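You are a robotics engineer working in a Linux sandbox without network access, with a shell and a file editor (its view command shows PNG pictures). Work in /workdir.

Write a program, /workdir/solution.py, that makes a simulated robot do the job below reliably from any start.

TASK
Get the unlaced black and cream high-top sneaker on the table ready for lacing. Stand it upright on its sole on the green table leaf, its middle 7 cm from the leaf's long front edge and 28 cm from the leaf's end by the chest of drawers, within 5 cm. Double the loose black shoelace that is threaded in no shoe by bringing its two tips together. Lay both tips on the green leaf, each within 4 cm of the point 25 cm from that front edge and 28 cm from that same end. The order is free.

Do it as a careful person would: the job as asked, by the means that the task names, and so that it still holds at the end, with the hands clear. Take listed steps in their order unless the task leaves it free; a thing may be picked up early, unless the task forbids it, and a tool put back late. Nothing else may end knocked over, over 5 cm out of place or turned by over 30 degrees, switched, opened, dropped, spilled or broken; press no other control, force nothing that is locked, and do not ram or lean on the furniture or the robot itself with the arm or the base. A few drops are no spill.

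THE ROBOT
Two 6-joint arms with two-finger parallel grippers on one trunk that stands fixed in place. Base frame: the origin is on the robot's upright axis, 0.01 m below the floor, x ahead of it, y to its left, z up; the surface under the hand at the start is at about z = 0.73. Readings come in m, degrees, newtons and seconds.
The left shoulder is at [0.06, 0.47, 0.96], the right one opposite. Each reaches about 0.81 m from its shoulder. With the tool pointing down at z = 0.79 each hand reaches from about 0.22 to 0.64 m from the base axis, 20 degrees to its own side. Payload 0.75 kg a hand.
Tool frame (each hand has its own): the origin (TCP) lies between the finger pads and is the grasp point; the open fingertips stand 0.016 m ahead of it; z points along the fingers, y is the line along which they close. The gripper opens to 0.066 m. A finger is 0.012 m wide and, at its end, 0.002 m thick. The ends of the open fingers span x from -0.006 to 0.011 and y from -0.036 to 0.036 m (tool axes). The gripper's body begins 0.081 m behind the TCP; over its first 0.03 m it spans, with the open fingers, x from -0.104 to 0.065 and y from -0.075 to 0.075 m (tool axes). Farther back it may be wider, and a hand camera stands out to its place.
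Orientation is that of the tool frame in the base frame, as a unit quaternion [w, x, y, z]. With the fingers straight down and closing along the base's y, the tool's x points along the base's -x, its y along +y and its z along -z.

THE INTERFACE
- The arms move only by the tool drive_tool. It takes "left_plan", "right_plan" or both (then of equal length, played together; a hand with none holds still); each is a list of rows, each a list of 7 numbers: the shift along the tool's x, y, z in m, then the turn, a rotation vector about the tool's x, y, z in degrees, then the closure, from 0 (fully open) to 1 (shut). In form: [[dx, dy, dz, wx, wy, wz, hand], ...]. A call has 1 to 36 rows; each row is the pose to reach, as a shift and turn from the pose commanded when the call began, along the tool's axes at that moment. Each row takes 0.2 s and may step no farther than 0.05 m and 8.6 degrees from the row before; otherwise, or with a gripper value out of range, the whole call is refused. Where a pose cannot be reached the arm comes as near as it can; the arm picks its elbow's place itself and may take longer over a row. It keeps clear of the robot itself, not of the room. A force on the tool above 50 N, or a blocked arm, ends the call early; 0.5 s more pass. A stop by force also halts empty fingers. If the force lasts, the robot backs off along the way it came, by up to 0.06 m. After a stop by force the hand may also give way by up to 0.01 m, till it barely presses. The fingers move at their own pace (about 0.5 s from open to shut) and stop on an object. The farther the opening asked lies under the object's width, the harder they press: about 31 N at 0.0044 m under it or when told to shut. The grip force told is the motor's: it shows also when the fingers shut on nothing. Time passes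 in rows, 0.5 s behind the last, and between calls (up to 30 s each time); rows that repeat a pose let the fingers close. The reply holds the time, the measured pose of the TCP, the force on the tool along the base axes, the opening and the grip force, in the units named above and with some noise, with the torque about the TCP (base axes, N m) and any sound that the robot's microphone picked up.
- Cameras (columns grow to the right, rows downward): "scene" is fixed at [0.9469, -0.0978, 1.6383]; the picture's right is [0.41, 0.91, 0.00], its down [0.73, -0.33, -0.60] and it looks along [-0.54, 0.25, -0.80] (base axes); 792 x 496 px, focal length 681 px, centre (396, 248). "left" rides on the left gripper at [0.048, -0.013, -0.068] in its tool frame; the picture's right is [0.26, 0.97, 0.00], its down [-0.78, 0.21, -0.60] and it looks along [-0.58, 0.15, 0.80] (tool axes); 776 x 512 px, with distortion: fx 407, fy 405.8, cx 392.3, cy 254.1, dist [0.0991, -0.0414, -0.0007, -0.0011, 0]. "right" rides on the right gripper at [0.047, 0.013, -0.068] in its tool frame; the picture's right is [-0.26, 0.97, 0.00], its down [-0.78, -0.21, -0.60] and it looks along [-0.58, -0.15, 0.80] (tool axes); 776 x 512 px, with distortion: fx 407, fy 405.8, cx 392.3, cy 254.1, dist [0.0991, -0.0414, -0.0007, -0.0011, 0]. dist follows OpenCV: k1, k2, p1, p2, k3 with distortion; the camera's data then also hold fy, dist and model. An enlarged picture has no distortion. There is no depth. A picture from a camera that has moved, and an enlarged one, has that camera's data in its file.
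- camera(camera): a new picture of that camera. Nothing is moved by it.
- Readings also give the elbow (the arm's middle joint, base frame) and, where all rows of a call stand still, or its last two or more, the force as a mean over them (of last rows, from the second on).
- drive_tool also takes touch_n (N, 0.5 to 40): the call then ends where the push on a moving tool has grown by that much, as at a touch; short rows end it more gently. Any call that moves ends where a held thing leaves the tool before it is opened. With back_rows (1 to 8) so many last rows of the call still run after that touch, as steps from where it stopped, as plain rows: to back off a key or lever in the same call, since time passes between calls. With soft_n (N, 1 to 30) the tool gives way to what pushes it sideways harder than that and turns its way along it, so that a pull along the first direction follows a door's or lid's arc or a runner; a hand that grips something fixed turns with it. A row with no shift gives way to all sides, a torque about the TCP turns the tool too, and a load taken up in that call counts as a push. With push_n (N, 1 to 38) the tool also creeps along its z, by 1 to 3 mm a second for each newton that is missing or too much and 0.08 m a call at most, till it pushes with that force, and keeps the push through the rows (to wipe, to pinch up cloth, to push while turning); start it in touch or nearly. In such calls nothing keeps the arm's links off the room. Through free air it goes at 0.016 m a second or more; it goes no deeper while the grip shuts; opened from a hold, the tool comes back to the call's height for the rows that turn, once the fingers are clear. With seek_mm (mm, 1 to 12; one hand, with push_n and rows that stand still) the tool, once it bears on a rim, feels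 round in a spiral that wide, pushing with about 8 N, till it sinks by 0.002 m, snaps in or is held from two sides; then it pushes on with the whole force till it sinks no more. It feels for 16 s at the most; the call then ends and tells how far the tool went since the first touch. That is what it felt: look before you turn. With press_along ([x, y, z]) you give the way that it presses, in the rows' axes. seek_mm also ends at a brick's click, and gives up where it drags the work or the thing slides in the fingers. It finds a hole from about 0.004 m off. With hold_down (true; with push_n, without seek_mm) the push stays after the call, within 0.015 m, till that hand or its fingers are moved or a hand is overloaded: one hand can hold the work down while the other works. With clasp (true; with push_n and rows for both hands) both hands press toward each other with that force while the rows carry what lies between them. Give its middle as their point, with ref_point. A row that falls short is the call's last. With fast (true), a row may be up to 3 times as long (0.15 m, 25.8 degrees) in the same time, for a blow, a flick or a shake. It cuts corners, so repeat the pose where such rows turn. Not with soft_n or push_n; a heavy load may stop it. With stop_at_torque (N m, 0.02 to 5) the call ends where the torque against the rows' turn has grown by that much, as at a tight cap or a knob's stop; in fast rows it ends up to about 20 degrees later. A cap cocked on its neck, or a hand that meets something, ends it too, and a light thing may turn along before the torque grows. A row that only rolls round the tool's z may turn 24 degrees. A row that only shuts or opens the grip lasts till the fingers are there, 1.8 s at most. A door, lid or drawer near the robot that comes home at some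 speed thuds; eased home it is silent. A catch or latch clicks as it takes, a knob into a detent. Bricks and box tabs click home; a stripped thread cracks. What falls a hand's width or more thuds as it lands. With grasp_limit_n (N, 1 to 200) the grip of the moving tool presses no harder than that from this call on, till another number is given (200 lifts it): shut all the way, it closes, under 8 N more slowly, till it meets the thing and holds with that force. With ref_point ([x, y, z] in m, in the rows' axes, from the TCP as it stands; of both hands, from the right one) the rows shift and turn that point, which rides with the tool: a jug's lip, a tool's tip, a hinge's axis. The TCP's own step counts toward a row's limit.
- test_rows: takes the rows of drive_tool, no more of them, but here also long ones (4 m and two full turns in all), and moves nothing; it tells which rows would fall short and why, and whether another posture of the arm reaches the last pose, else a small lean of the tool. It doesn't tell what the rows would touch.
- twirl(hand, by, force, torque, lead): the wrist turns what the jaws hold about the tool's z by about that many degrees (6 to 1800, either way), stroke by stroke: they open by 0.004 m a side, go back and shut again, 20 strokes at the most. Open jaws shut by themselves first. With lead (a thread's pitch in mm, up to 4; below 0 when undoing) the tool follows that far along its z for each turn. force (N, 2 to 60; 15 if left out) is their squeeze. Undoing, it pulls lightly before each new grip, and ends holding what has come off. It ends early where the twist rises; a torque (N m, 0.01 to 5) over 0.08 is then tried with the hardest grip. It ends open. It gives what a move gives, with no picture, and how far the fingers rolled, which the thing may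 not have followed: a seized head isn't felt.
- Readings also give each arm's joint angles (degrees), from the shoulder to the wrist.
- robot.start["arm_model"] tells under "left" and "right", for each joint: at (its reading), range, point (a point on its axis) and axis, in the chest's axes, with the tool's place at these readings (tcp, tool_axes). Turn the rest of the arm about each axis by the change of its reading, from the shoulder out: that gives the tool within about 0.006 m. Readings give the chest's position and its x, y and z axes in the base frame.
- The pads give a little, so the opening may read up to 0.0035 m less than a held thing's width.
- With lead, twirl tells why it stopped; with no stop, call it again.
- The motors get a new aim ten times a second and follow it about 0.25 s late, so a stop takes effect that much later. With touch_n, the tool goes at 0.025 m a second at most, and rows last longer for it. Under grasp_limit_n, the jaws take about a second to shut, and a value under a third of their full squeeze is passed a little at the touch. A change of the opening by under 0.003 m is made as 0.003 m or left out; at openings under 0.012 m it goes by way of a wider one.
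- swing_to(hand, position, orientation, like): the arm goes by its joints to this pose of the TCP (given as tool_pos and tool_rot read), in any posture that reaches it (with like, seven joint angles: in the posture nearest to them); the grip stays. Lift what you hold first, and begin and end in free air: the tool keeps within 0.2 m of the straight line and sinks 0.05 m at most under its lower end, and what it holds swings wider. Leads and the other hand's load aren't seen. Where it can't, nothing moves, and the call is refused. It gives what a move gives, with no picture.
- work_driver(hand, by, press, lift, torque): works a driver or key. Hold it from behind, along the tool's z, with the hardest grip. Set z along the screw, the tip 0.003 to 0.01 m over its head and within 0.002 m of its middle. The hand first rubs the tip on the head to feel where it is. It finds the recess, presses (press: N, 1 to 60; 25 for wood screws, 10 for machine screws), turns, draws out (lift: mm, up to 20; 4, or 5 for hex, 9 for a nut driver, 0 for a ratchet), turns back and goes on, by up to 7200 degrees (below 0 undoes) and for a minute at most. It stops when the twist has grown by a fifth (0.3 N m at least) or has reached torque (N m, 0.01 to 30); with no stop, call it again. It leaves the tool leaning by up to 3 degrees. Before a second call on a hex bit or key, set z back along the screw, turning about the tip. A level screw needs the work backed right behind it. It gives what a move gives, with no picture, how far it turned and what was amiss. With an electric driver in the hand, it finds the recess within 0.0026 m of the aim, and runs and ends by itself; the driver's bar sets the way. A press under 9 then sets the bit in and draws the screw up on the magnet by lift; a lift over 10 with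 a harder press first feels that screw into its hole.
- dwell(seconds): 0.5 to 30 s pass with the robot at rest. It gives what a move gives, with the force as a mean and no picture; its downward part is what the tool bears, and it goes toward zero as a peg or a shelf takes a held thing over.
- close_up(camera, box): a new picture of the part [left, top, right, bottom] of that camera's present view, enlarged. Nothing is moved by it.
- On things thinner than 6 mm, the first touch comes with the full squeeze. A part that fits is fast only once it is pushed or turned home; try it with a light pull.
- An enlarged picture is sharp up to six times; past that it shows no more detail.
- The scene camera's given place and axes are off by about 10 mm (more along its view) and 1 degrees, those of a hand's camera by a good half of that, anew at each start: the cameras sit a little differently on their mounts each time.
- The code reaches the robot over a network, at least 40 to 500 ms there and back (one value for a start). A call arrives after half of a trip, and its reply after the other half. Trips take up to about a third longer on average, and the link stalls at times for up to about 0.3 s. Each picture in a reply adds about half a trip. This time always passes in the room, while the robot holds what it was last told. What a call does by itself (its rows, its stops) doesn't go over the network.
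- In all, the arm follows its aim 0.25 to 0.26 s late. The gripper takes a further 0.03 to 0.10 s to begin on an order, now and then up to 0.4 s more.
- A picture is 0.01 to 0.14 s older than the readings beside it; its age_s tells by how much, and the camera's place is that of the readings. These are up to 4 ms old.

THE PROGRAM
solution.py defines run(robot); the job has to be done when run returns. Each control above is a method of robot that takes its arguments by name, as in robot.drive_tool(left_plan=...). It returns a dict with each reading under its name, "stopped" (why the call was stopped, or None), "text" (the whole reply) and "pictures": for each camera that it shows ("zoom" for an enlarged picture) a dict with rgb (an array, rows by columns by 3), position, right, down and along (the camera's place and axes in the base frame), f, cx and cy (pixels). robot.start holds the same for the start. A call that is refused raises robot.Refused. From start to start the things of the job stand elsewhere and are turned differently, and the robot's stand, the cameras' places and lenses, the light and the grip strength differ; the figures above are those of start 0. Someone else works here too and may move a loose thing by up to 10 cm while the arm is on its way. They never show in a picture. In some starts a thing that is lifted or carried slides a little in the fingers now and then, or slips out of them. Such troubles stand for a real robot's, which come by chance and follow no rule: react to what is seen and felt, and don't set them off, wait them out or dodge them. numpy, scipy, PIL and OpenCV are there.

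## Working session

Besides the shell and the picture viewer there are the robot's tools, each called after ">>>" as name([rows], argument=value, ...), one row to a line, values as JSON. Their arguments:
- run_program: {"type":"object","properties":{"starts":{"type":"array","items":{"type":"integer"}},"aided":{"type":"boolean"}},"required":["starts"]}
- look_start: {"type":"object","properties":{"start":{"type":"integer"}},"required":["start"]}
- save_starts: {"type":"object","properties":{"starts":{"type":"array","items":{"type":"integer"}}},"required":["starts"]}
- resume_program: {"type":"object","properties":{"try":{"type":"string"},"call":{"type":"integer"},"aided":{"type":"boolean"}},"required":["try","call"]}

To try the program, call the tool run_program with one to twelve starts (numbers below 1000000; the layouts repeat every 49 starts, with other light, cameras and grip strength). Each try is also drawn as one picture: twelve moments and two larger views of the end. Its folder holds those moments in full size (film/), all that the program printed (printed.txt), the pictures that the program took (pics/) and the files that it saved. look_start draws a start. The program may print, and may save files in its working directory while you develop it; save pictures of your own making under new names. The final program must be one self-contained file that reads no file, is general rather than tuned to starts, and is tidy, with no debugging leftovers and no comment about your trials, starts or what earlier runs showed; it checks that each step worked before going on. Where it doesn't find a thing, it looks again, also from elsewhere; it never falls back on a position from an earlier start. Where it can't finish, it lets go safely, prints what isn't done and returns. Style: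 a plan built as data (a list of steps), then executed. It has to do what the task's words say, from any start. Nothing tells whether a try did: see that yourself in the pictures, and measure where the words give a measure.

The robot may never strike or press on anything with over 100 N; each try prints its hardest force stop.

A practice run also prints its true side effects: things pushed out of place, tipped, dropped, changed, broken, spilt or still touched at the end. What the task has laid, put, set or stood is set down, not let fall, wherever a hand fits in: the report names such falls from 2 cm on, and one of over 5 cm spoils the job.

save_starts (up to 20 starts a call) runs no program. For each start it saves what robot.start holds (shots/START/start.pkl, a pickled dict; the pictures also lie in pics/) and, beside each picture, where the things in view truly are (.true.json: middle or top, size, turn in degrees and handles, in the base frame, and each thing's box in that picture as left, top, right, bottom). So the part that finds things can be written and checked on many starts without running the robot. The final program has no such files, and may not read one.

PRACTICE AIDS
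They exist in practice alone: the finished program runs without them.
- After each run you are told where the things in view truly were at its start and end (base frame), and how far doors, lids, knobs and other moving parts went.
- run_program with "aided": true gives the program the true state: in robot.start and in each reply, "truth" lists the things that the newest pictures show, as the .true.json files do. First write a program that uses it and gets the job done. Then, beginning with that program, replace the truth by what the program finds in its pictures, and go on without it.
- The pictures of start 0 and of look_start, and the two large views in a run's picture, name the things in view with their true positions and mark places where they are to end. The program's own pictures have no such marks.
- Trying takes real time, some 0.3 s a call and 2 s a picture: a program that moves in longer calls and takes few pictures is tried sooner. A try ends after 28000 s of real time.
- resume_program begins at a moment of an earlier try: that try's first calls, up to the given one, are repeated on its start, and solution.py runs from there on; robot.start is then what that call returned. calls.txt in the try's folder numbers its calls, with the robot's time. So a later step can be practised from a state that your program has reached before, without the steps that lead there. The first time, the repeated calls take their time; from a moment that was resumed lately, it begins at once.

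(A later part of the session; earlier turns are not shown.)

```bash
cd /workdir; wc -l src/*.py; cat src/p0_head.py src/p1_pics.py src/p2_things.py
```

```text
  206 src/p0_head.py
  244 src/p1_pics.py
  105 src/p2_things.py
  150 src/p3_lace.py
  201 src/p4_plan.py
   89 src/p5_arm.py
  343 src/p6_job.py
 1338 total
"""Stand the high-top sneaker on the green leaf and lay the loose lace's two tips together.

Poses are 4 x 4 matrices. Unless a name says otherwise they are in the leaf's frame: the origin is
the corner between its long front edge and its end by the chest of drawers, x runs away from the
front edge, y away from that end, and z up from its top. Everything is found with the hands' cameras.
"""
from collections import Counter, namedtuple
from contextlib import suppress
from itertools import cycle, product

import cv2
import numpy as np
from numpy.linalg import inv, norm
from scipy.optimize import minimize
from scipy.spatial.transform import Rotation

SHOE_GOAL = np.array([0.07, 0.28])
TIP_GOAL = np.array([0.25, 0.28])
HANDS = ("right", "left")
OPEN = 0.066
FINGERTIP = 0.016
rad = np.radians


class Setback(Exception):
    """A move that did not go as planned."""


class OutOfReach(Setback):
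    """Neither hand can get at a thing."""


# ---------------------------------------------------------------- geometry

def vec(*parts):
    return np.stack(np.broadcast_arrays(*parts), -1).astype(float)


def unit(v):
    return v / (norm(v, axis=-1, keepdims=True) + 1e-12)


def wrap(angle):
    return (angle + np.pi) % (2 * np.pi) - np.pi


def grid(*axes):
    """All combinations of the values, as one flat array for each axis."""
    return [a.ravel() for a in np.meshgrid(*axes, indexing="ij")]


def frame(rotation, position):
    position = np.asarray(position, float)
    pose = np.zeros(np.broadcast_shapes(rotation.shape[:-2], position.shape[:-1]) + (4, 4))
    pose[..., :3, :3], pose[..., :3, 3], pose[..., 3, 3] = rotation, position, 1
    return pose


def turn(rotvec):
    rotvec = np.asarray(rotvec, float)
    return Rotation.from_rotvec(rotvec.reshape(-1, 3)).as_matrix().reshape(rotvec.shape + (3,))


def rotvec_of(pose):
    return Rotation.from_matrix(pose[..., :3, :3].reshape(-1, 3, 3)).as_rotvec().reshape(pose.shape[:-2] + (3,))


def about_y(angle):
    return turn(vec(0, angle, 0))


def about_z(angle):
    return turn(vec(0, 0, angle))


def planar(x, y, yaw, z=0):
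    return frame(about_z(yaw), vec(x, y, z))


def yaw_of(pose):
    return np.arctan2(pose[..., 1, 0], pose[..., 0, 0])


def bearing(way):
    return np.arctan2(way[..., 1], way[..., 0])


def place_of(pose):
    return pose[..., :3, 3]


def apart(first, second):
    return norm(place_of(first) - place_of(second), axis=-1)


def apply(pose, points):
    """Points (n x 3) in one pose or in each of many."""
    points = np.asarray(points, float)
    return points @ np.swapaxes(pose[..., :3, :3], -1, -2) + (pose[:3, 3] if pose.ndim == 2 else pose[..., None, :3, 3])


def shifted(pose, shift):
    return frame(pose[..., :3, :3], place_of(pose) + shift)


def raised(pose, height):
    return shifted(pose, vec(0, 0, height))


def backed(pose, way):
    """The tool drawn back along its fingers."""
    return shifted(pose, -way * pose[..., :3, 2])


def angle_between(first, second):
    return norm(rotvec_of(inv(first) @ second), axis=-1)


def blend(first, last, shares):
    """Poses on the straight way between two; the shares make a new first axis."""
    shares = np.reshape(shares, (-1,) + (1,) * (max(first.ndim, last.ndim) - 1))
    return frame(first[..., :3, :3] @ turn(shares * rotvec_of(inv(first) @ last)),
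                 place_of(first) + shares * (place_of(last) - place_of(first)))


def pointing(yaw, tilt=0.0, towards=0.0):
    """Fingers down and turned by yaw, then tilted so that they point toward an azimuth."""
    return turn(vec(tilt * np.sin(towards), -tilt * np.cos(towards), 0)) @ about_z(yaw) @ np.diag([-1.0, 1, -1])


def jacobian(function, x, step=1e-5):
    value = function(x)
    return value, np.array([(function(x + e) - value) / step for e in np.eye(len(x)) * step]).T


def polish(cost, x, steps):
    """Local minimum of a cost; the steps give the scale of each unknown."""
    simplex = np.vstack([np.zeros(len(x)), np.eye(len(x))])
    found = minimize(lambda d: cost(x + d * steps), simplex[0], method="Nelder-Mead",
                     options=dict(initial_simplex=simplex, xatol=0.03, fatol=np.inf))
    return x + found.x * steps


# ---------------------------------------------------------------- the arms' kinematics

SHOULDER = {"left": np.array([0.06, 0.47, 0.96]), "right": np.array([0.06, -0.47, 0.96])}
UPPER_ARM, FOREARM, HAND = 0.3059, 0.3, 0.2


def to_wrist(hand, tool):
    return place_of(backed(tool, HAND)) - SHOULDER[hand]


def joints(hand, tool):
    """Azimuth, slope of the upper arm, bend of the elbow and the wrist's three angles for a pose in the base frame."""
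    wrist = to_wrist(hand, tool)
    span = norm(wrist, axis=-1)
    azimuth, slope = np.arctan2(wrist[..., 1], wrist[..., 0]), np.arccos(wrist[..., 2] / span)

    def corner(near, far):
        return np.arccos(np.clip((near ** 2 + span ** 2 - far ** 2) / (2 * near * span), -1, 1))

    upper, fore = slope - corner(UPPER_ARM, FOREARM), slope + corner(FOREARM, UPPER_ARM)
    m = np.swapaxes(about_z(azimuth) @ about_y(fore), -1, -2) @ tool[..., :3, :3]
    return vec(azimuth, upper, fore - upper, np.arctan2(m[..., 1, 2], m[..., 0, 2]),
               np.arccos(np.clip(m[..., 2, 2], -1, 1)), np.arctan2(m[..., 2, 1], -m[..., 2, 0]))


def tool_at(hand, angles):
    azimuth, upper, elbow, twist, bend, roll = np.moveaxis(angles, -1, 0)
    upper_arm = about_z(azimuth) @ about_y(upper)
    forearm = upper_arm @ about_y(elbow)
    rotation = forearm @ about_z(twist) @ about_y(bend) @ about_z(roll)
    return frame(rotation, SHOULDER[hand] + (UPPER_ARM * upper_arm + FOREARM * forearm + HAND * rotation)[..., 2])


def swung(tool, shoulder, by):
    """The pose turned about the upright axis through a shoulder."""
    pivot = planar(*shoulder[:2], 0)
    return pivot @ planar(0, 0, by) @ inv(pivot) @ tool


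def strain(angles):
    """0 for an easy posture, rising near the joints' limits, infinite beyond them."""
    _, upper, elbow, twist, bend, roll = np.moveaxis(np.degrees(angles), -1, 0)
    room = vec((79.5 - upper) / 6, (elbow - 20) / 14, (150 - elbow) / 15, (150 - abs(twist)) / 30,
               (bend - 6) / 12, (121 - bend) / 12, (168 - abs(roll)) / 20)
    return np.where(room.min(-1) < 0, np.inf, (np.clip(1 - room, 0, 1) ** 2).sum(-1))


def play(angles):
    """How far a joint's command has to run ahead before its friction gives way. The shoulder's grows with its load."""
    span = UPPER_ARM * np.sin(angles[1]) + FOREARM * np.sin(angles[1] + angles[2])
    return rad([0.15, 0.2 + 3.4 * span ** 2, 0.45, 0, 0, 0])


def joint_twists(hand, tool):
    """How the tool turns and shifts for a small error in each joint."""
    azimuth, upper, elbow, twist, _, _ = joints(hand, tool)
    forearm = about_z(azimuth) @ about_y(upper + elbow)
    wrist = place_of(backed(tool, HAND))
    axes = np.array([[0, 0, 1], forearm[:, 1], forearm[:, 1], forearm[:, 2], (forearm @ about_z(twist))[:, 1], tool[:3, 2]])
    pivots = np.array([SHOULDER[hand], SHOULDER[hand], wrist - FOREARM * forearm[:, 2], wrist, wrist, wrist])
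    return np.c_[axes, np.cross(axes, place_of(tool) - pivots)]


# ---------------------------------------------------------------- pictures

def blur(image, sigma):
    return cv2.GaussianBlur(image, (0, 0), sigma)


def sample(image, pixels, outside=0.0):
    """The image's values at any array of (column, row) places."""
    flat = np.asarray(pixels, np.float32).reshape(-1, 2)
    padded = np.vstack([flat, np.zeros((1024 - len(flat) % 1024, 2), np.float32)]).reshape(-1, 1024, 2)
    values = cv2.remap(image, padded, None, cv2.INTER_LINEAR, borderValue=outside)
    return values.ravel()[:len(flat)].reshape(np.shape(pixels)[:-1])


def camera_pose(picture):
    axes = np.array([picture["right"], picture["down"], picture["along"]], float).T
    return frame(Rotation.from_matrix(axes).as_matrix(), picture["position"])


class Lens:
    def __init__(self, picture):
        self.focal = np.array([picture["f"], picture.get("fy", picture["f"])])
        self.centre = np.array([picture["cx"], picture["cy"]])
        self.distortion = np.array(picture.get("dist", np.zeros(5)), float)
        self.shape = picture["rgb"].shape[:2]

    def pixels(self, points):
        depth = np.maximum(points[..., 2], 1e-3)
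        x, y = points[..., 0] / depth, points[..., 1] / depth
        k1, k2, p1, p2, k3 = self.distortion
        r = np.minimum(x * x + y * y, 1.5)
        return np.stack([x * k + 2 * p1 * x * y + p2 * (r + 2 * x * x),
                         y * k + 2 * p2 * x * y + p1 * (r + 2 * y * y)], -1) * self.focal + self.centre

    def rays(self, pixels):
        if not len(pixels):
            return np.zeros((0, 3))
        plain = (np.asarray(pixels, float) - self.centre) / self.focal
        xy = cv2.undistortPoints(plain.reshape(-1, 1, 2), np.eye(3), self.distortion).reshape(-1, 2)
        return np.c_[xy, np.ones(len(xy))]


def finger_outlines(opening):
    """The edges of both fingers as the hand's camera sees them, in the tool's frame."""
    back = np.linspace(0, 0.045, 12)[:, None]
    edge = np.vstack([[0.0086, 0, FINGERTIP] + back[::-1] * [0.251, 0.292, -1],
                      [-0.0012, 0, FINGERTIP] + back * [-0.272, 0.051, -1]]) + [0, opening / 2, 0]
    return np.array([edge * [1, -1, 1], edge])


def finger_mask(lens, mount, opening):
    mask = np.zeros(lens.shape, np.uint8)
    for side, outline in zip((-1, 1), finger_outlines(opening)):
        q = lens.pixels(apply(inv(mount), outline))
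        beyond = [q[-1] + 600 * unit(q[-1] - q[-2]), [lens.centre[0] + side * 1500, 1500], q[0] + 600 * unit(q[0] - q[1])]
        cv2.fillPoly(mask, [np.vstack([q, beyond]).round().astype(np.int32)], 1)
    return mask


class View:
    """A hand's picture, sorted into green, bright and black by measures that shadows and exposure leave alone."""

    def __init__(self, picture, mount, opening=OPEN):
        self.lens, self.pose = Lens(picture), None
        fingers = finger_mask(self.lens, mount, opening)
        self.free = cv2.dilate(fingers, cv2.getStructuringElement(cv2.MORPH_ELLIPSE, (15, 15))) == 0
        rgb = blur(picture["rgb"].astype(np.float32), 0.7)
        tint = np.log(rgb + 4) - np.log(rgb[..., :1] + 4)
        tint -= np.median(tint[fingers > 0], axis=0)
        light = rgb.mean(2)
        leaf = (blur(tint[..., 1], 2) > 0.12) & self.free & (light < 140)
        if leaf.sum() > 3000:
            level, shade = np.median(light[leaf]), np.median(tint[..., 1][leaf])
        else:
            level, shade = np.percentile(light[self.free], 80) / 4, 0.28
        self.light = light / np.float32(level)
        self.green = tint[..., 1] / np.float32(shade)
        self.yellow = -tint[..., 2]
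        self.bright = np.clip((self.light - 1.2) / 1.2, 0, 1)
        self.black = np.clip(1 - np.clip(self.green, 0, 1) - self.bright, 0, 1)

    def pixels(self, points):
        return self.lens.pixels(apply(inv(self.pose), points.reshape(-1, 3))).reshape(points.shape[:-1] + (2,))

    def known(self, image):
        """The image with nan where the fingers hide the room."""
        return np.where(self.free, image, np.nan).astype(np.float32)


def fit_mount(pictures, mount):
    """The camera's true place on its hand, from where the open fingers show."""
    views = [View(picture, mount) for picture in pictures]
    room, lens, outlines = np.mean([1 - view.black for view in views], 0), views[0].lens, finger_outlines(OPEN)

    def contrast(offset, image, gap):
        q = lens.pixels((outlines - place_of(mount) - offset[..., None, None, :]) @ mount[:3, :3])
        middle, way = (q[..., 1:, :] + q[..., :-1, :]) / 2, unit(np.diff(q, axis=-2))
        out = gap * way[..., ::-1] * [1, -1] * np.array([1, -1])[:, None, None]
        step = sample(image, middle + out, np.nan) - sample(image, middle - out, np.nan)
        step = np.nan_to_num(np.minimum(step, 0.5))
        return step.sum((-1, -2)) + 3 * step[..., step.shape[-1] // 2].sum(-1)

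    offsets = vec(*grid(*[np.linspace(-0.016, 0.016, 25)] * 3))
    offset = offsets[contrast(offsets, blur(room, 3), 6).argmax()]
    for sigma, gap in ((2.5, 4), (1.2, 2)):
        image = blur(room, sigma)
        offset = polish(lambda d: -contrast(d, image, gap), offset, 0.0007)
    return shifted(mount, offset)


# ---------------------------------------------------------------- the leaf

# The green top's front, back and end borders: a point on each, its way with the green to the right, and its normal.
BORDER_POINT = np.array([[0.006, 0, 0], [0.294, 0, 0], [0, 0.001, 0]])
BORDER_WAY = np.array([[0, 1, 0], [0, -1, 0], [-1, 0, 0]])
BORDER_NORMAL = np.array([[1, 0, 0], [1, 0, 0], [0, 1, 0]])


def border_rays(view):
    """Rays through the places where green meets the light rim, and rays a little farther along that border."""
    edges = cv2.Canny(np.clip(np.sqrt(view.light) * 100, 0, 255).astype(np.uint8), 30, 60, L2gradient=True) > 0
    rows, columns = np.nonzero(edges & view.free)
    smooth, green, q = blur(view.light, 1.5), blur(view.green, 1.5), vec(columns, rows)
    out = unit(vec(cv2.Sobel(smooth, -1, 1, 0)[rows, columns], cv2.Sobel(smooth, -1, 0, 1)[rows, columns]))
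    inner, outer = q - 5 * out, q + 3 * out
    good = ((sample(green, inner) > 0.5) & (sample(view.light, inner) < 1.7) & (sample(view.light, outer) > 1.8)
            & (sample(green, outer) < 0.5) & (sample(view.yellow, outer) < 0.12))
    every = max(1, good.sum() // 500)
    q, out = q[good][::every], out[good][::every]
    return view.lens.rays(q), view.lens.rays(q + 3 * out[:, ::-1] * [-1, 1])


def on_table(camera, rays):
    ways = rays @ camera[:3, :3].T
    return place_of(camera) - ways * camera[2, 3] / np.minimum(ways[:, 2:], -0.05)


def border_kinds(camera, rays, further, cosine):
    """Which border each piece runs along (-1 for none), and how far beside it it lies."""
    points = on_table(camera, rays)
    agreement = unit(on_table(camera, further) - points) @ BORDER_WAY.T
    kind = np.where(agreement.max(1) > cosine, agreement.argmax(1), -1)
    return kind, ((points - BORDER_POINT[kind]) * BORDER_NORMAL[kind]).sum(1)


def rough_leaf(cameras, borders, height=0.72):
    """The leaf's pose in the base frame to a few centimetres, by a vote of its borders; None if it is not seen."""
    best, bins = (0, None), np.arange(-1, 1, 0.005)
    for yaw in rad(np.arange(-70, 71, 2)):
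        leaf = planar(0, 0, yaw, height)
        kind, beside = np.hstack([border_kinds(inv(leaf) @ camera, *rays, 0.99) for camera, rays in zip(cameras, borders)])
        votes = [np.convolve(np.histogram(beside[which], bins)[0], np.bartlett(19), "same")
                 for which in ((kind == 0) | (kind == 1), kind == 2)]
        score = sum(np.sqrt(vote.max()) for vote in votes)
        if score > best[0] and min(vote.max() for vote in votes) > 30:
            best = score, leaf @ planar(*[bins[vote.argmax()] for vote in votes], 0)
    return best[1]


def off_border(camera, rays, kind):
    """The rays' angles (milliradians) off the borders that they should meet."""
    normal = np.cross(BORDER_POINT[kind] - place_of(camera), BORDER_WAY[kind]) @ camera[:3, :3]
    return 1000 * (normal * rays).sum(1) / norm(normal[:, :2], axis=1)


def straight_part(rays):
    """Two rays that stand for the longest straight run among many, and how many lie in that run."""
    xy = rays[:, :2]
    first, second = np.random.default_rng(0).integers(len(xy), size=(2, 200))
    normal = unit(xy[first] - xy[second])[:, ::-1] * [-1, 1]
    near = (abs(normal @ xy.T - (normal * xy[first]).sum(1)[:, None]) < 0.003) & (first != second)[:, None]
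    run = xy[near[near.sum(1).argmax()]]
    way = np.linalg.svd(run - run.mean(0), full_matrices=False)[2][0]
    return np.c_[run.mean(0) + np.outer([-1, 1], way) * (run @ way).std(), [1, 1]], len(run)


class Atlas:
    """Where the leaf stands and by how much each arm's joints are off their readings, learnt from borders and touches."""
    JOINT_ERROR = rad([0.4, 0.4, 0.5, 2, 1.5, 3])
    PASSING_ERROR = np.r_[rad([0.1, 0.12, 0.15, 0.4, 0.4, 0.6]), [0.001] * 3]

    def __init__(self, leaf):
        self.prior = self.state = np.r_[place_of(leaf), yaw_of(leaf), np.zeros(12)]
        self.spread = np.r_[0.03, 0.03, 0.012, 0.06, self.JOINT_ERROR, self.JOINT_ERROR]
        self.covariance, self.findings = np.diag(self.spread ** 2), []

    @property
    def leaf(self):
        return planar(*self.state[[0, 1, 3, 2]])

    @classmethod
    def locator(cls, hand, reading):
        """The tool's true pose at a reading, as a function of the state and of that moment's own errors."""
        twists, first = joint_twists(hand, reading), 4 + 6 * HANDS.index(hand)

        def locate(state, passing=np.zeros(9)):
            passing = passing * cls.PASSING_ERROR
            error = (state[first:first + 6] + passing[:6]) @ twists
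            tool = frame(turn(error[:3]) @ reading[:3, :3], place_of(reading) + error[3:] + passing[6:])
            return inv(planar(*state[[0, 1, 3, 2]])) @ tool
        return locate

    def true(self, hand, reading):
        return self.locator(hand, reading)(self.state)

    def reading(self, hand, tool):
        """What the arm has to read for its tool to be at a pose."""
        reading = self.leaf @ tool
        for _ in range(2):
            reading = reading @ inv(self.true(hand, reading)) @ tool
        return reading

    def learn(self, locate, misfit):
        """Take in a measurement: a misfit of the tool's pose, in standard deviations. Gives that pose as a function."""
        slope = jacobian(lambda passing: misfit(locate(self.state, passing)), np.zeros(9), 1e-3)[1]
        noise = slope @ slope.T + np.eye(len(slope))
        weight = inv(np.linalg.cholesky(noise))
        self.findings.append(lambda state: weight @ misfit(locate(state)))
        for _ in range(2):
            value, change = jacobian(lambda state: np.concatenate(
                [(state - self.prior) / self.spread] + [finding(state) for finding in self.findings]), self.state)
            self.covariance = inv(change.T @ change)
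            self.state = self.state - self.covariance @ change.T @ value
        return lambda: locate(self.state, -slope.T @ np.linalg.solve(noise, misfit(locate(self.state))))

    def learn_borders(self, locate, mount, rays, further):
        """Take in the borders that a picture shows. Gives the tool's pose at that picture as a function."""
        kind, _ = border_kinds(locate(self.state) @ mount, rays, further, 0.95)
        off, change = jacobian(lambda state: off_border(locate(state) @ mount, rays, kind), self.state)
        likely = off ** 2 < 3.5 ** 2 * (((change @ self.covariance) * change).sum(1) + 100)
        lines = []
        for border in range(3):
            chosen = likely & (kind == border)
            if chosen.sum() >= 20:
                ends, count = straight_part(rays[chosen])
                if count >= 20 and norm(ends[0] - ends[1]) > 0.04:
                    lines += [(end, border, 1 + 7.5 / np.sqrt(count)) for end in ends]
        if not lines:
            return lambda: locate(self.state)
        ends, borders, errors = map(np.array, zip(*lines))
        return self.learn(locate, lambda tool: off_border(tool @ mount, ends, borders) / errors)


# ---------------------------------------------------------------- the sneaker

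# Its cross sections in its own frame (x toward the toe, from its middle): half width, height, middle and squareness.
SHOE_X, SHOE_WIDTH, SHOE_HEIGHT, SHOE_MIDDLE = 0.001 * np.array([
    [-144, -138, -131, -122, -105, -80, -55, -35, -15, 10, 35, 60, 90, 120, 137, 144],
    [2, 21, 28, 34, 40, 42, 40, 39, 40, 46, 51, 54, 51, 38, 22, 2],
    [25, 84, 134, 145, 151, 151, 147, 139, 122, 92, 77, 65, 56, 50, 40, 25],
    [0, 0, -1, -1, -1, -1, 1, 3, 4, 4, 3, 0, -2, -3, -3, -3]])
SHOE_POWER = [2.6, 2.3, 2, 3, 6.6, 12, 10, 4.3, 2.8, 2.4, 2.6, 2.6, 2.4, 2.6, 2.6, 2.6]
SHOE_BOXES = [((-0.144, -0.044, 0), (-0.025, 0.044, 0.15)), ((-0.025, -0.044, 0), (0.005, 0.044, 0.125)),
              ((0.005, -0.052, 0), (0.05, 0.052, 0.098)), ((0.05, -0.052, 0), (0.144, 0.052, 0.068))]
COLLAR, RIM = planar(-0.08, -0.001, 0), np.array([0.044, 0.032])
Skin = namedtuple("Skin", "points areas cream")


def shoe_section(x):
    return [np.interp(x, SHOE_X, column) for column in (SHOE_WIDTH, SHOE_HEIGHT, SHOE_MIDDLE, SHOE_POWER)]


def in_shoe(points):
    x, y, z = np.moveaxis(points, -1, 0)
    width, height, middle, power = shoe_section(x)
    return abs((y - middle) / width) ** power + abs(z / height) ** power < 1


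def evenly(curve, count):
    """Points at equal distances along a curve."""
    way = np.r_[0, np.cumsum(norm(np.diff(curve, axis=0), axis=1))]
    return vec(*[np.interp(np.linspace(0, way[-1], count), way, column) for column in curve.T])


def shoe_skin(step):
    """Points on the sneaker, their outward normals scaled by area, and which of them are cream."""
    cos, sin = np.cos(np.linspace(0, np.pi, 90)), np.sin(np.linspace(0, np.pi, 90))
    mesh = []
    for x in evenly(vec(SHOE_X, SHOE_WIDTH), int(0.36 / step))[:, 0]:
        width, height, middle, power = shoe_section(x)
        radius = (abs(cos) ** power + abs(sin) ** power) ** (-1 / power)
        mesh.append(evenly(vec(x, middle + width * radius * cos, height * radius * sin), int(0.3 / step)))
    mesh = np.array(mesh)
    points = ((mesh[1:, 1:] + mesh[:-1, 1:] + mesh[1:, :-1] + mesh[:-1, :-1]) / 4).reshape(-1, 3)
    areas = np.cross(mesh[:-1, 1:] - mesh[1:, :-1], mesh[1:, 1:] - mesh[:-1, :-1]).reshape(-1, 3) / 2
    x, _, z = points.T
    side = (x > -0.088) & (x < 0.02) & (z < np.interp(x, [-0.088, -0.045, 0.02], [0.096, 0.101, 0.068]))
    cap = (x > 0.069) & (x < 0.128) & (z > 0.044)
    return Skin(points, areas, (z < 0.033) | side | cap)


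COARSE_SKIN, FINE_SKIN = shoe_skin(0.02), shoe_skin(0.005)


def unhidden(view, shoe):
    """The skin without what the sneaker itself hides from a view."""
    points = FINE_SKIN.points
    sight = unit(apply(inv(shoe), place_of(view.pose)) - points) * np.linspace(0.03, 0.18, 6)[:, None, None]
    shown = ~in_shoe(points + 0.003 * unit(FINE_SKIN.areas) + sight).any(0)
    return Skin(*[part[shown] for part in FINE_SKIN])


def shoe_match(view, images, poses, skin):
    """The solid angle in which a view agrees with the sneaker at each pose, less that in which it does not; and that seen."""
    towards = apply(inv(poses), place_of(view.pose)[None]) - skin.points
    facing = np.maximum((towards * skin.areas).sum(-1), 0) / norm(towards, axis=-1) ** 3
    pixels = view.pixels(apply(poses, skin.points))
    agreement = np.empty(facing.shape, np.float32)
    for image, part in zip(images, (~skin.cream, skin.cream)):
        agreement[..., part] = sample(image, pixels[..., part, :], np.nan)
    return np.nansum(facing * agreement, -1), (facing * ~skin.cream * np.isfinite(agreement)).sum(-1)


def shoe_images(view, sigma):
    black = view.black * np.clip(1.5 - view.yellow / 0.15, 0, 1)
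    not_cream = np.clip(black + np.clip(view.green, 0, 1), 0, 1)
    return [view.known(blur(image, sigma)) for image in (np.minimum(3 * black - 1, 1), -not_cream)]


def find_shoe(views, xs, ys, yaws, expected=None):
    """The upright sneaker's pose among these places, how well it fits (1 at best), and the solid angle seen of its black.
    What the views leave open is settled by the expected pose."""
    def total(images, poses, skins):
        return np.sum([shoe_match(view, pair, poses, skin) for view, pair, skin in zip(views, images, skins)], 0)

    def merit(images, poses, skins):
        score = total(images, poses, skins)[0]
        if expected is None:
            return score
        off = apart(poses, expected) ** 2 + apart(poses @ COLLAR, expected @ COLLAR) ** 2
        return score * (1 - 0.3 * off / (off + 0.03 ** 2))

    places = vec(*grid(xs, ys, yaws))
    rough, sharp = [[shoe_images(view, sigma / view.pose[2, 3]) for view in views] for sigma in (2.2, 0.8)]
    scores = np.concatenate([merit(rough, planar(*part.T), [COARSE_SKIN] * len(views))
                             for part in np.array_split(places, 1 + len(places) // 2000)])
    fits = []
    for _ in range(3):
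        fit = places[scores.argmax()]
        scores[(norm(places[:, :2] - fit[:2], axis=1) < 0.03) & (abs(wrap(places[:, 2] - fit[2])) < 0.6)] = -np.inf
        for step in (0.008, 0.003):
            skins = [unhidden(view, planar(*fit)) for view in views]
            fit = polish(lambda p: -merit(sharp, planar(*p), skins), fit, step * np.array([1, 1, 10]))
        fits.append((merit(sharp, planar(*fit), skins), *total(sharp, planar(*fit), skins), fit))
    _, score, seen, fit = max(fits, key=lambda entry: entry[0])
    return planar(*fit), score / max(seen, 1e-3), seen
```

```bash
cd /workdir; cat src/p3_lace.py src/p4_plan.py
```

```text
# ---------------------------------------------------------------- the lace

CELL = 0.001
STRIDE = 0.006
AREA = np.array([[0.0, -0.04], [0.56, 0.84]])
AREA_POINTS = vec(*np.meshgrid(*[np.arange(*span, CELL) for span in AREA.T], indexing="ij"), 0.0015)
Tip = namedtuple("Tip", "pose score course")


def cells(points):
    return ((points[..., :2] - AREA[0]) / CELL)[..., ::-1]


def ink_map(view, shoe):
    """How black each spot of the table is; nan where the view does not show it."""
    pixels_per_cell = view.lens.focal[0] * CELL / view.pose[2, 3]
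    image = view.known(blur(view.black, max(0.3, 0.4 * pixels_per_cell)))
    if shoe is not None:
        points = FINE_SKIN.points
        for part in (points[:, 0] < -0.02, abs(points[:, 0] - 0.01) < 0.05, points[:, 0] > 0.04):
            outline = view.pixels(apply(shoe, points[part] * [1.06, 1.2, 1.05])).clip(-5000, 5000)
            cv2.fillConvexPoly(image, cv2.convexHull(outline.astype(np.int32)), np.nan)
    ink = sample(image, view.pixels(AREA_POINTS), np.nan)
    ink[norm(AREA_POINTS - place_of(view.pose), axis=-1) > 1.8 * view.pose[2, 3]] = np.nan
    ground = cv2.morphologyEx(blur(np.nan_to_num(ink), 1), cv2.MORPH_OPEN, np.ones((13, 13), np.uint8))
    ground = np.minimum(blur(ground, 2), 0.5)
    return (ink - ground) / (1 - ground)


def arc(centre, radius, half_angle, count, middle=0.0):
    angles = middle + np.linspace(-half_angle, half_angle, count)
    return vec(centre + radius * np.cos(angles), radius * np.sin(angles), 0)


# Around an aglet (x toward its free end): the aglet itself, the bare table beside its free half, and where the lace goes on.
CORE = vec(np.linspace(-0.009, 0.0095, 9), 0, 0)
HALO = np.vstack([arc(0.009, 0.0055, np.pi / 2, 9), arc(0.009, 0.009, 0.5, 5),
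                  vec(*grid([-0.001, 0.002, 0.005], [-0.0055, 0.0055]), 0)])
TAIL = arc(-0.011, 0.012, 1.6, 15, np.pi)
ACROSS = vec(*grid(np.linspace(-0.005, 0.007, 7), np.linspace(-0.006, 0.006, 13)), 0)
SEAMS = np.array([0.007, 0.3045])


def without_seams(ink):
    """Near the table's seams, only the ink of lines that cross them."""
    ends = arc(0, 10, rad(66), 23, np.pi / 2).round().astype(int)
    strokes = [cv2.line(np.zeros((21, 21), np.uint8), (10 + x, 10 + y), (10 - x, 10 - y), 1) for x, y, _ in ends.tolist()]
    crossing = np.max([cv2.morphologyEx(np.nan_to_num(ink), cv2.MORPH_OPEN, stroke) for stroke in strokes], 0)
    return np.where((abs(AREA_POINTS[..., :1] - SEAMS) < 0.004).any(-1), np.minimum(ink, crossing), ink)


def strands(ink):
    """The ink that belongs to long, narrow lines on the table."""
    dark = ((ink > 0.5) & (AREA_POINTS[..., 1] > 0)).astype(np.uint8)
    blobs = cv2.morphologyEx(dark, cv2.MORPH_OPEN, cv2.getStructuringElement(cv2.MORPH_ELLIPSE, (17, 17)))
    _, labels, stats, _ = cv2.connectedComponentsWithStats(dark & ~cv2.dilate(blobs, np.ones((25, 25), np.uint8)))
    long = (stats[:, cv2.CC_STAT_AREA] > 100) & (np.arange(len(stats)) > 0)
    return np.where(long[labels], ink, 0 * ink)


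def aglet_score(images, poses):
    core, halo, tail = [sample(image, cells(apply(poses, part)), np.nan) for image, part in zip(images, (CORE, HALO, TAIL))]
    line = (core.mean(-1) + np.sort(core, -1)[..., :2].mean(-1)) / 2
    goes_on = np.nan_to_num(tail, nan=0.3).max(-1)
    return np.nan_to_num(np.minimum(line, goes_on) - halo.max(-1) - 0.2 * halo.mean(-1), nan=-1)


def follow(ink, aglet):
    """The lace's course from an aglet's free end on, stride by stride, as far as it shows as a narrow line."""
    course, heading = list(apply(aglet, vec(0.012 - STRIDE * np.arange(5), 0, 0))), yaw_of(aglet) + np.pi
    bends = rad(np.arange(-50, 51, 10))
    while len(course) < 50:
        steps = planar(*course[-1][:2], heading + bends)
        line, left, right = sample(ink, cells(apply(steps, vec(STRIDE, [0, 0.009, -0.009], 0))), np.nan).T
        scores = np.nan_to_num(line - 0.7 * np.fmin(left, right) - 0.1 * bends ** 2)
        if scores.max() < 0.25:
            break
        course.append(apply(steps[scores.argmax()], [STRIDE, 0, 0]))
        heading += bends[scores.argmax()]
    return np.array(course)


def find_tips(ink):
    """The lace's free ends: poses at the aglets' middles, with x toward the end. The clearest comes first."""
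    bare = without_seams(ink)
    images, smooth = (ink, bare, strands(bare)), blur(bare, 1.2)
    spots = AREA_POINTS[(bare > 0.25) & (AREA_POINTS[..., 1] > -0.012)]
    ring = arc(0, 0.008, np.pi * 15 / 16, 16)
    around = sample(bare, cells(spots[:, None] + ring), 1.0)
    ends = around.mean(1) < 0.3
    spots, inward = spots[ends], np.clip(around[ends] - 0.2, 0, 1) @ ring
    yaws = bearing(-inward)[:, None] + rad([-16, -8, 0, 8, 16])
    poses = (planar(spots[:, :1], spots[:, 1:2], yaws) @ planar(-0.009, 0, 0)).reshape(-1, 4, 4)
    scores, tips = aglet_score(images, poses) * (poses[:, 1, 3] > -0.005), []
    while len(scores) and scores.max() > 0.12 and len(tips) < 10:
        seed = poses[scores.argmax()]
        fit = planar(*polish(lambda p: -aglet_score(images, planar(*p)), np.r_[seed[:2, 3], yaw_of(seed)],
                             np.array([0.001, 0.001, 0.06])))
        width = np.nansum(sample(bare, cells(apply(fit, ACROSS)), np.nan)) / 7 * CELL
        tips.append(Tip(fit, float(aglet_score(images, fit) - 400 * max(width - 0.0038, 0)), follow(smooth, fit)))
        scores[apart(poses, seed) < 0.007] = 0

    def part_of(tip, other):
        """The same aglet once more, or the ribbon where it narrows into that."""
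        again = tip.score < other.score and norm(tip.course[1:4, None] - other.course[:6], axis=-1).min(1).mean() < 0.004
        return again or norm(tip.course[0] - other.course[4]) < 0.008 and abs(wrap(yaw_of(tip.pose) - yaw_of(other.pose))) < 1

    def genuine(tip):
        """Not the table's seam, nor a part of the things behind the leaf or of another tip."""
        return (tip.score > 0.12 and abs(tip.course[:5, :1] - SEAMS).max(0).min() > 0.004
                and distance_to(LOW_THINGS, tip.course[:1]) > 0 and not any(part_of(tip, other) for other in tips))

    return sorted(filter(genuine, tips), key=lambda tip: -tip.score)


def still_black(ink, tip):
    """Whether lace lies about where a tip should be."""
    poses = tip.pose @ planar(*grid(*[np.linspace(-0.008, 0.008, 9)] * 2, rad(np.arange(-40, 41, 10))))
    return np.nan_to_num(sample(ink, cells(apply(poses, CORE)), np.nan).mean(-1)).max() > 0.5


def moved_to(tip, spot):
    """A tip as it comes to rest when drawn to a spot: the end keeps its bend, and the lace behind it lines up with the pull."""
    def behind(way):
        last = min(int(way / STRIDE), len(tip.course) - 1)
        return tip.course[last] + (way - last * STRIDE) * unit(tip.course[last] - tip.course[last - 4])

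    here, there = place_of(tip.pose), np.r_[spot, 0]
    by = bearing(there - behind(max(0.07, norm(there - here)))) - bearing(here - behind(0.07))
    pose = planar(*spot, yaw_of(tip.pose) + by)
    return Tip(pose, tip.score, apply(pose @ inv(tip.pose), tip.course[:13]))


def off_goal(tip):
    """How far an aglet lies from the goal: its middle or its outer half, whichever is farther."""
    return norm(tip.course[1:3, :2] - TIP_GOAL, axis=1).max()


def goal_for(tip, laid):
    """How a tip is to lie: just to its own side of the goal, or close beside the other tip without touching its lace."""
    if not laid:
        return moved_to(tip, TIP_GOAL + [0, 0.009 * np.sign(tip.pose[1, 3] - TIP_GOAL[1])])

    def cost(goal):
        gap = norm(goal.course[:, None] - laid[0].course, axis=-1).min()
        return (off_goal(goal) / 0.017) ** 4 + (apart(goal.pose, laid[0].pose) / 0.017) ** 4 + (max(0.014 - gap, 0) / 0.004) ** 2

    return min((moved_to(tip, TIP_GOAL + shift) for shift in vec(*grid(*[np.linspace(-0.02, 0.02, 11)] * 2))), key=cost)


# ---------------------------------------------------------------- planning

# The robot's own platform (base frame), and the room left to the things behind and beside the leaf.
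PLATFORM = ((-0.4, -0.65, 0.76), (0.175, 0.65, 0.835))
LOW_THINGS = [((0.5, -0.1, 0), (1, 1.3, 0.04)), ((0.34, 0.57, 0), (1, 1.3, 0.07))]
TALL_THINGS = [((0.62, -0.1, 0), (1, 1.3, 0.25)), ((0.25, 0.86, 0), (1, 1.3, 0.17)), ((0.35, -1, 0), (1, -0.15, 0.3))]
BODY = np.vstack([vec(*grid([-0.04, 0, 0.04], np.linspace(-0.075, 0.075, 5), [-0.081, -0.125])),
                  vec(*grid([-0.104, -0.07, 0.065], [-0.04, 0, 0.04], [-0.081, -0.125])),
                  vec(*grid([0.065], [-0.03, 0.03], [-0.06])), vec(*grid([-0.04, 0.04], [-0.04, 0.04], [-0.17, -0.22]))])
SOLE = np.vstack([vec(SHOE_X, side * SHOE_WIDTH, 0) for side in (-1, 1)])
PAD = np.array([0.003, 0, FINGERTIP])
CAMERA_AXIS = np.array([-0.59, 0, 0.8])
SHOE_OPENING, TIP_OPENING = 0.05, 0.03
SHOE_LIFT, TIP_LIFT = 0.03, 0.018
SHOE_WEIGHT = 5  # N
SHOULDER_STRENGTH = 10.7  # N m
SHARES = np.linspace(0, 1, 13)
Carry = namedtuple("Carry", "cost hand path swing", defaults=[0])


def distance_to(boxes, points):
    """From the nearest of the points to the nearest of the boxes; below zero inside one."""
    gaps = [np.maximum(np.array(low) - points, points - np.array(high)) for low, high in boxes]
    return np.min([norm(np.maximum(gap, 0), axis=-1) + np.minimum(gap.max(-1), 0) for gap in gaps], (0, -1))


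def finger_points(opening, count=3):
    back, x, side = grid(np.linspace(0, 0.06, count), [-1, 1], [-1, 1])
    return vec(PAD[0] + x * (0.005 + 0.26 * back), side * (opening / 2 + 0.003 + 0.35 * back), FINGERTIP - back)


def clearance(tools, leaf, shoe, opening):
    """The least room between the hand and its surroundings. The fingers may touch the table."""
    body = apply(tools, BODY)
    whole = np.concatenate([body, apply(tools, finger_points(opening))], -2)
    rooms = [body[..., 2].min(-1), distance_to(LOW_THINGS, body), distance_to(TALL_THINGS, whole),
             distance_to([PLATFORM], apply(leaf, whole))]
    if shoe is not None:
        rooms.append(distance_to(SHOE_BOXES, apply(inv(shoe), whole)))
    return np.min(rooms, 0)


def crowding(room):
    return np.where(room < 0.004, np.inf, (np.clip(0.03 - room, 0, 1) / 0.015) ** 2)


def effort(hand, leaf, paths):
    """The worst strain along paths (their first axis) of tool poses; infinite where the wrist would have to spin round."""
    angles = joints(hand, leaf @ paths)
    spins = (abs(np.diff(angles, axis=0)) > 1.5).any((0, -1))
    return np.where(spins, np.inf, 4 * strain(angles).max(0))


def overload(hand, leaf, tools, shoes, strength):
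    """The cost of asking a shoulder to raise more than its strength: the arm itself and the sneaker in its hand."""
    load = sum(weight * norm((place_of(leaf @ poses) - SHOULDER[hand])[..., :2], axis=-1)
               for weight, poses in ((11.5, backed(tools, HAND)), (3.5, tools), (SHOE_WEIGHT, shoes)))
    return (np.maximum(load - strength, 0) / 0.25) ** 2


def within_reach(hand, reading):
    """The pose, drawn toward the shoulder if the arm would have to stretch out for it."""
    wrist = to_wrist(hand, reading)
    return shifted(reading, -unit(wrist) * max(norm(wrist) - 0.585, 0))


def rim_room(points):
    """From the nearest of the points (sneaker's frame) to the collar's wall."""
    plain = (points[..., :2] - COLLAR[:2, 3]) / RIM
    beside = (norm(plain, axis=-1) - 1) / norm(unit(plain) / RIM, axis=-1)
    return np.hypot(beside, np.maximum(points[..., 2] - 0.136, 0)).min(-1) - 0.008


def collar_grips():
    """Tool poses that pinch the wall of the collar, in the sneaker's frame, and how awkward each is."""
    around, tilt, lean, flip, depth = grid(rad(np.arange(-105, 106, 15)), rad(np.arange(-54, 55, 6)), rad([-16, -8, 0, 8, 16]),
                                           [0, np.pi], [0.026, 0.016])
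    rim = apply(COLLAR, vec(-RIM[0] * np.cos(around), RIM[1] * np.sin(around), 0.139 + 0.009 * np.sin(around) ** 2))
    outward = np.arctan2(np.sin(around) / RIM[1], -np.cos(around) / RIM[0])
    rotation = about_z(outward) @ about_y(-rad(5) - lean) @ turn(vec(tilt, 0, 0)) @ pointing(flip - np.pi / 2)
    grips = shifted(frame(rotation, rim), depth[:, None] * rotation[..., 2] - PAD[0] * rotation[..., 0])
    tight = np.clip(0.008 - rim_room(apply(grips, finger_points(SHOE_OPENING, 13))), 0, 1)
    return grips, ((tilt / rad(20)) ** 2 + (lean / rad(7)) ** 2 + 0.5 * (around / rad(90)) ** 2 + 2 * np.sin(2 * around) ** 2
                   + 3 * (depth < 0.02) + (tight / 0.004) ** 2 + crowding(distance_to(SHOE_BOXES, apply(grips, BODY))))


def shoe_places(leaf, lace):
    """Places for the sneaker along the front edge, one for either way round, clear of the platform and the lace."""
    for heading in (-np.pi / 2, np.pi / 2):
        dx, dy, skew = grid(np.arange(-0.012, 0.037, 0.004), np.arange(-0.02, 0.021, 0.01), rad([-8, -4, 0, 4, 8]))
        poses = planar(SHOE_GOAL[0] + dx, SHOE_GOAL[1] + dy, heading + skew)
        room = apply(leaf @ poses, SOLE)[..., 0].min(-1) - PLATFORM[1][0]
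        trodden = sample(lace, cells(apply(poses, FINE_SKIN.points[::3] * [1.03, 1.15, 0]))).mean(-1)
        cost = ((dx - 0.003) ** 2 + dy ** 2) / 0.02 ** 2 + (skew / rad(10)) ** 2 + (np.clip(0.018 - room, 0, 1) / 0.006) ** 2
        cost += 30 * np.sqrt(trodden)
        yield poses[cost.argmin()], cost.min()


def straight_ways(leaf, shoe, lace):
    """Ways for the sneaker to its goal, or else to a place part way, and their costs."""
    halfway = [(planar(0.22, 0.28, yaw_of(shoe) + by), 40) for by in rad([-60, 0, 60]) if shoe[0, 3] > 0.26 or by]
    for (goal, cost), way_round, pivot, (begin, end) in product(
            [*shoe_places(leaf, lace), *halfway], (-1, 0, 1), (-0.1, 0, 0.08), ((0, 1), (0.2, 0.8), (0.4, 0.9), (0, 0.6))):
        by = wrap(yaw_of(goal) - yaw_of(shoe)) + 2 * np.pi * way_round
        if abs(by) < rad(215):
            centres = place_of(blend(shoe @ planar(pivot, 0, 0), goal @ planar(pivot, 0, 0), SHARES))
            yaws = yaw_of(shoe) + by * np.interp(SHARES, [begin, end], [0, 1])
            path = planar(centres[:, 0], centres[:, 1], yaws) @ planar(-pivot, 0, 0)
            yield path, cost + (by / rad(110)) ** 2 + 0.2 * (1 - end + begin), 0


def swings(leaf, shoe, hand, other, strength):
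    """Ways round one shoulder, which it need not raise for, that bring a far sneaker nearer to the other; their costs and angles."""
    for by in rad(np.arange(8, 41, 4)) * np.sign(SHOULDER[other][1]):
        path = swung(shoe, apply(inv(leaf), SHOULDER[hand]), by * SHARES)
        cost = overload(other, leaf, path[-1] @ COLLAR, path[-1], strength) + (max(0.13 - path[-1, 0, 3], 0) / 0.01) ** 2
        yield path, 5 + cost + (by / rad(25)) ** 2, by


def squeeze(leaf, path):
    """The cost of the sneaker's coming near the things behind the leaf or the platform on its way."""
    soles = apply(path, SOLE) + [0, 0, 0.02]
    behind, before = distance_to(LOW_THINGS, soles), apply(leaf, soles)[..., 0].min(-1) - PLATFORM[1][0]
    lack = max(min(behind[0], 0.02) - behind.min(), min(before[[0, -1]].min(), 0.03) - before.min(), -before[-1], 0)
    return (lack / 0.005) ** 2 if lack < 0.015 else np.inf


def plan_shoe(leaf, shoe, lace, strength):
    """The best pinch of the collar together with the tool's way from there to where the sneaker is set down."""
    grips, awkward = collar_grips()
    straight, options = list(straight_ways(leaf, shoe, lace)), []
    for hand, other in (HANDS, HANDS[::-1]):
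        pinches = shoe @ grips
        askance = np.arccos(-pinches[:, 2, :3] @ CAMERA_AXIS)
        approach = awkward + (askance / rad(52)) ** 4 + effort(hand, leaf, np.array([pinches, backed(pinches, 0.055)]))
        chosen = [i for i in np.argsort(approach)[:200] if np.isfinite(approach[i])]
        for path, cost, swing in straight + list(swings(leaf, shoe, hand, other, strength)) if chosen else []:
            cost += squeeze(leaf, path)
            if np.isfinite(cost):
                tools = path[:, None] @ grips[chosen]
                costs = cost + approach[chosen]
                if not swing:
                    costs += effort(hand, leaf, np.concatenate([raised(tools, SHOE_LIFT), tools[-1:]]))
                    costs += overload(hand, leaf, tools, path[:, None], strength).max(0)
                options += [Carry(costs[i], hand, tools[:, i], swing) for i in np.argsort(costs)[:4]]
    options = [option._replace(cost=option.cost + crowding(clearance(option.path, leaf, None, SHOE_OPENING).min()))
               for option in sorted(options, key=lambda option: option.cost)[:100]]
    return cheapest(options, "the sneaker is out of reach")


def cheapest(options, complaint):
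    options = [option for option in options if np.isfinite(option.cost)]
    if not options:
        raise OutOfReach(complaint)
    return min(options, key=lambda option: option.cost)


def on_pad(rotation, point):
    """The tool with the middle of its fingertips on a point of the table."""
    return frame(rotation, point - rotation @ PAD + vec(0, 0, 0.005 * abs(rotation[..., 2, 0])))


def lookout(tool, way):
    """The tool drawn back so that its camera has a good view of where the fingertips were."""
    return shifted(backed(tool, way), 0.25 * way * tool[:3, 0])


def alike(tools, other):
    return (apart(tools, other) < 0.025) & (angle_between(other, tools) < rad(30))


def plan_tip(leaf, shoe, tip, goal, earlier=None):
    """The best pinch of an aglet together with the tool's way to its goal, or to where the other hand can take over.
    A pinch like that of the earlier plan is preferred."""
    options = []
    for hand, flip in product(HANDS, (0, np.pi)):
        def cost_of(tools, opening):
            return (effort(hand, leaf, np.array([tools, raised(tools, 0.03)]))
                    + crowding(clearance(tools, leaf, shoe, opening)))

        swivel, tilt, lean = grid(rad(np.arange(-45, 46, 15)), rad(np.arange(-40, 41, 8)), rad([-14, -7, 0, 7, 14]))
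        picks = on_pad(about_z(yaw_of(tip) + swivel) @ turn(vec(lean, 0, 0)) @ about_y(tilt) @ pointing(flip),
                       apply(tip, [-0.002, 0, 0]))
        first = cost_of(picks, TIP_OPENING) + (swivel / rad(20)) ** 2 + (tilt / rad(22)) ** 2 + (lean / rad(7)) ** 2
        if earlier:
            first += 5 * ~(alike(picks, earlier.path[0]) & (hand == earlier.hand))
        if not np.isfinite(first.min()):
            continue
        outward = place_of(goal) - apply(inv(leaf), SHOULDER[hand])
        skew, tilt, aside, short = grid(rad(np.arange(-90, 91, 15)), rad(np.arange(0, 43, 6)), rad([-25, 0, 25]), [0, 0.08])
        points = apply(goal, [-0.002, 0, 0]) - vec(0, short * np.sign(outward[1]), 0)
        lays = on_pad(pointing(yaw_of(goal) + skew + flip, tilt, bearing(outward) + aside), points)
        last = cost_of(lays, 0.012) + (tilt / rad(30)) ** 2 + (skew / rad(20)) ** 2 + 30 * (short > 0)
        i, j, bow = grid(np.argsort(first)[:4], np.argsort(last)[:30], [0, 0.03, 0.07])
        paths = shifted(blend(picks[i], lays[j], SHARES), vec(np.outer(np.sin(np.pi * SHARES), bow), 0, 0))
        carried = raised(paths, TIP_LIFT)
        costs = first[i] + last[j] + 15 * bow + effort(hand, leaf, carried) + crowding(clearance(carried, leaf, shoe, 0).min(0))
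        options.append(Carry(costs.min(), hand, paths[:, costs.argmin()]))
    return cheapest(options, "a lace tip is out of reach")
```

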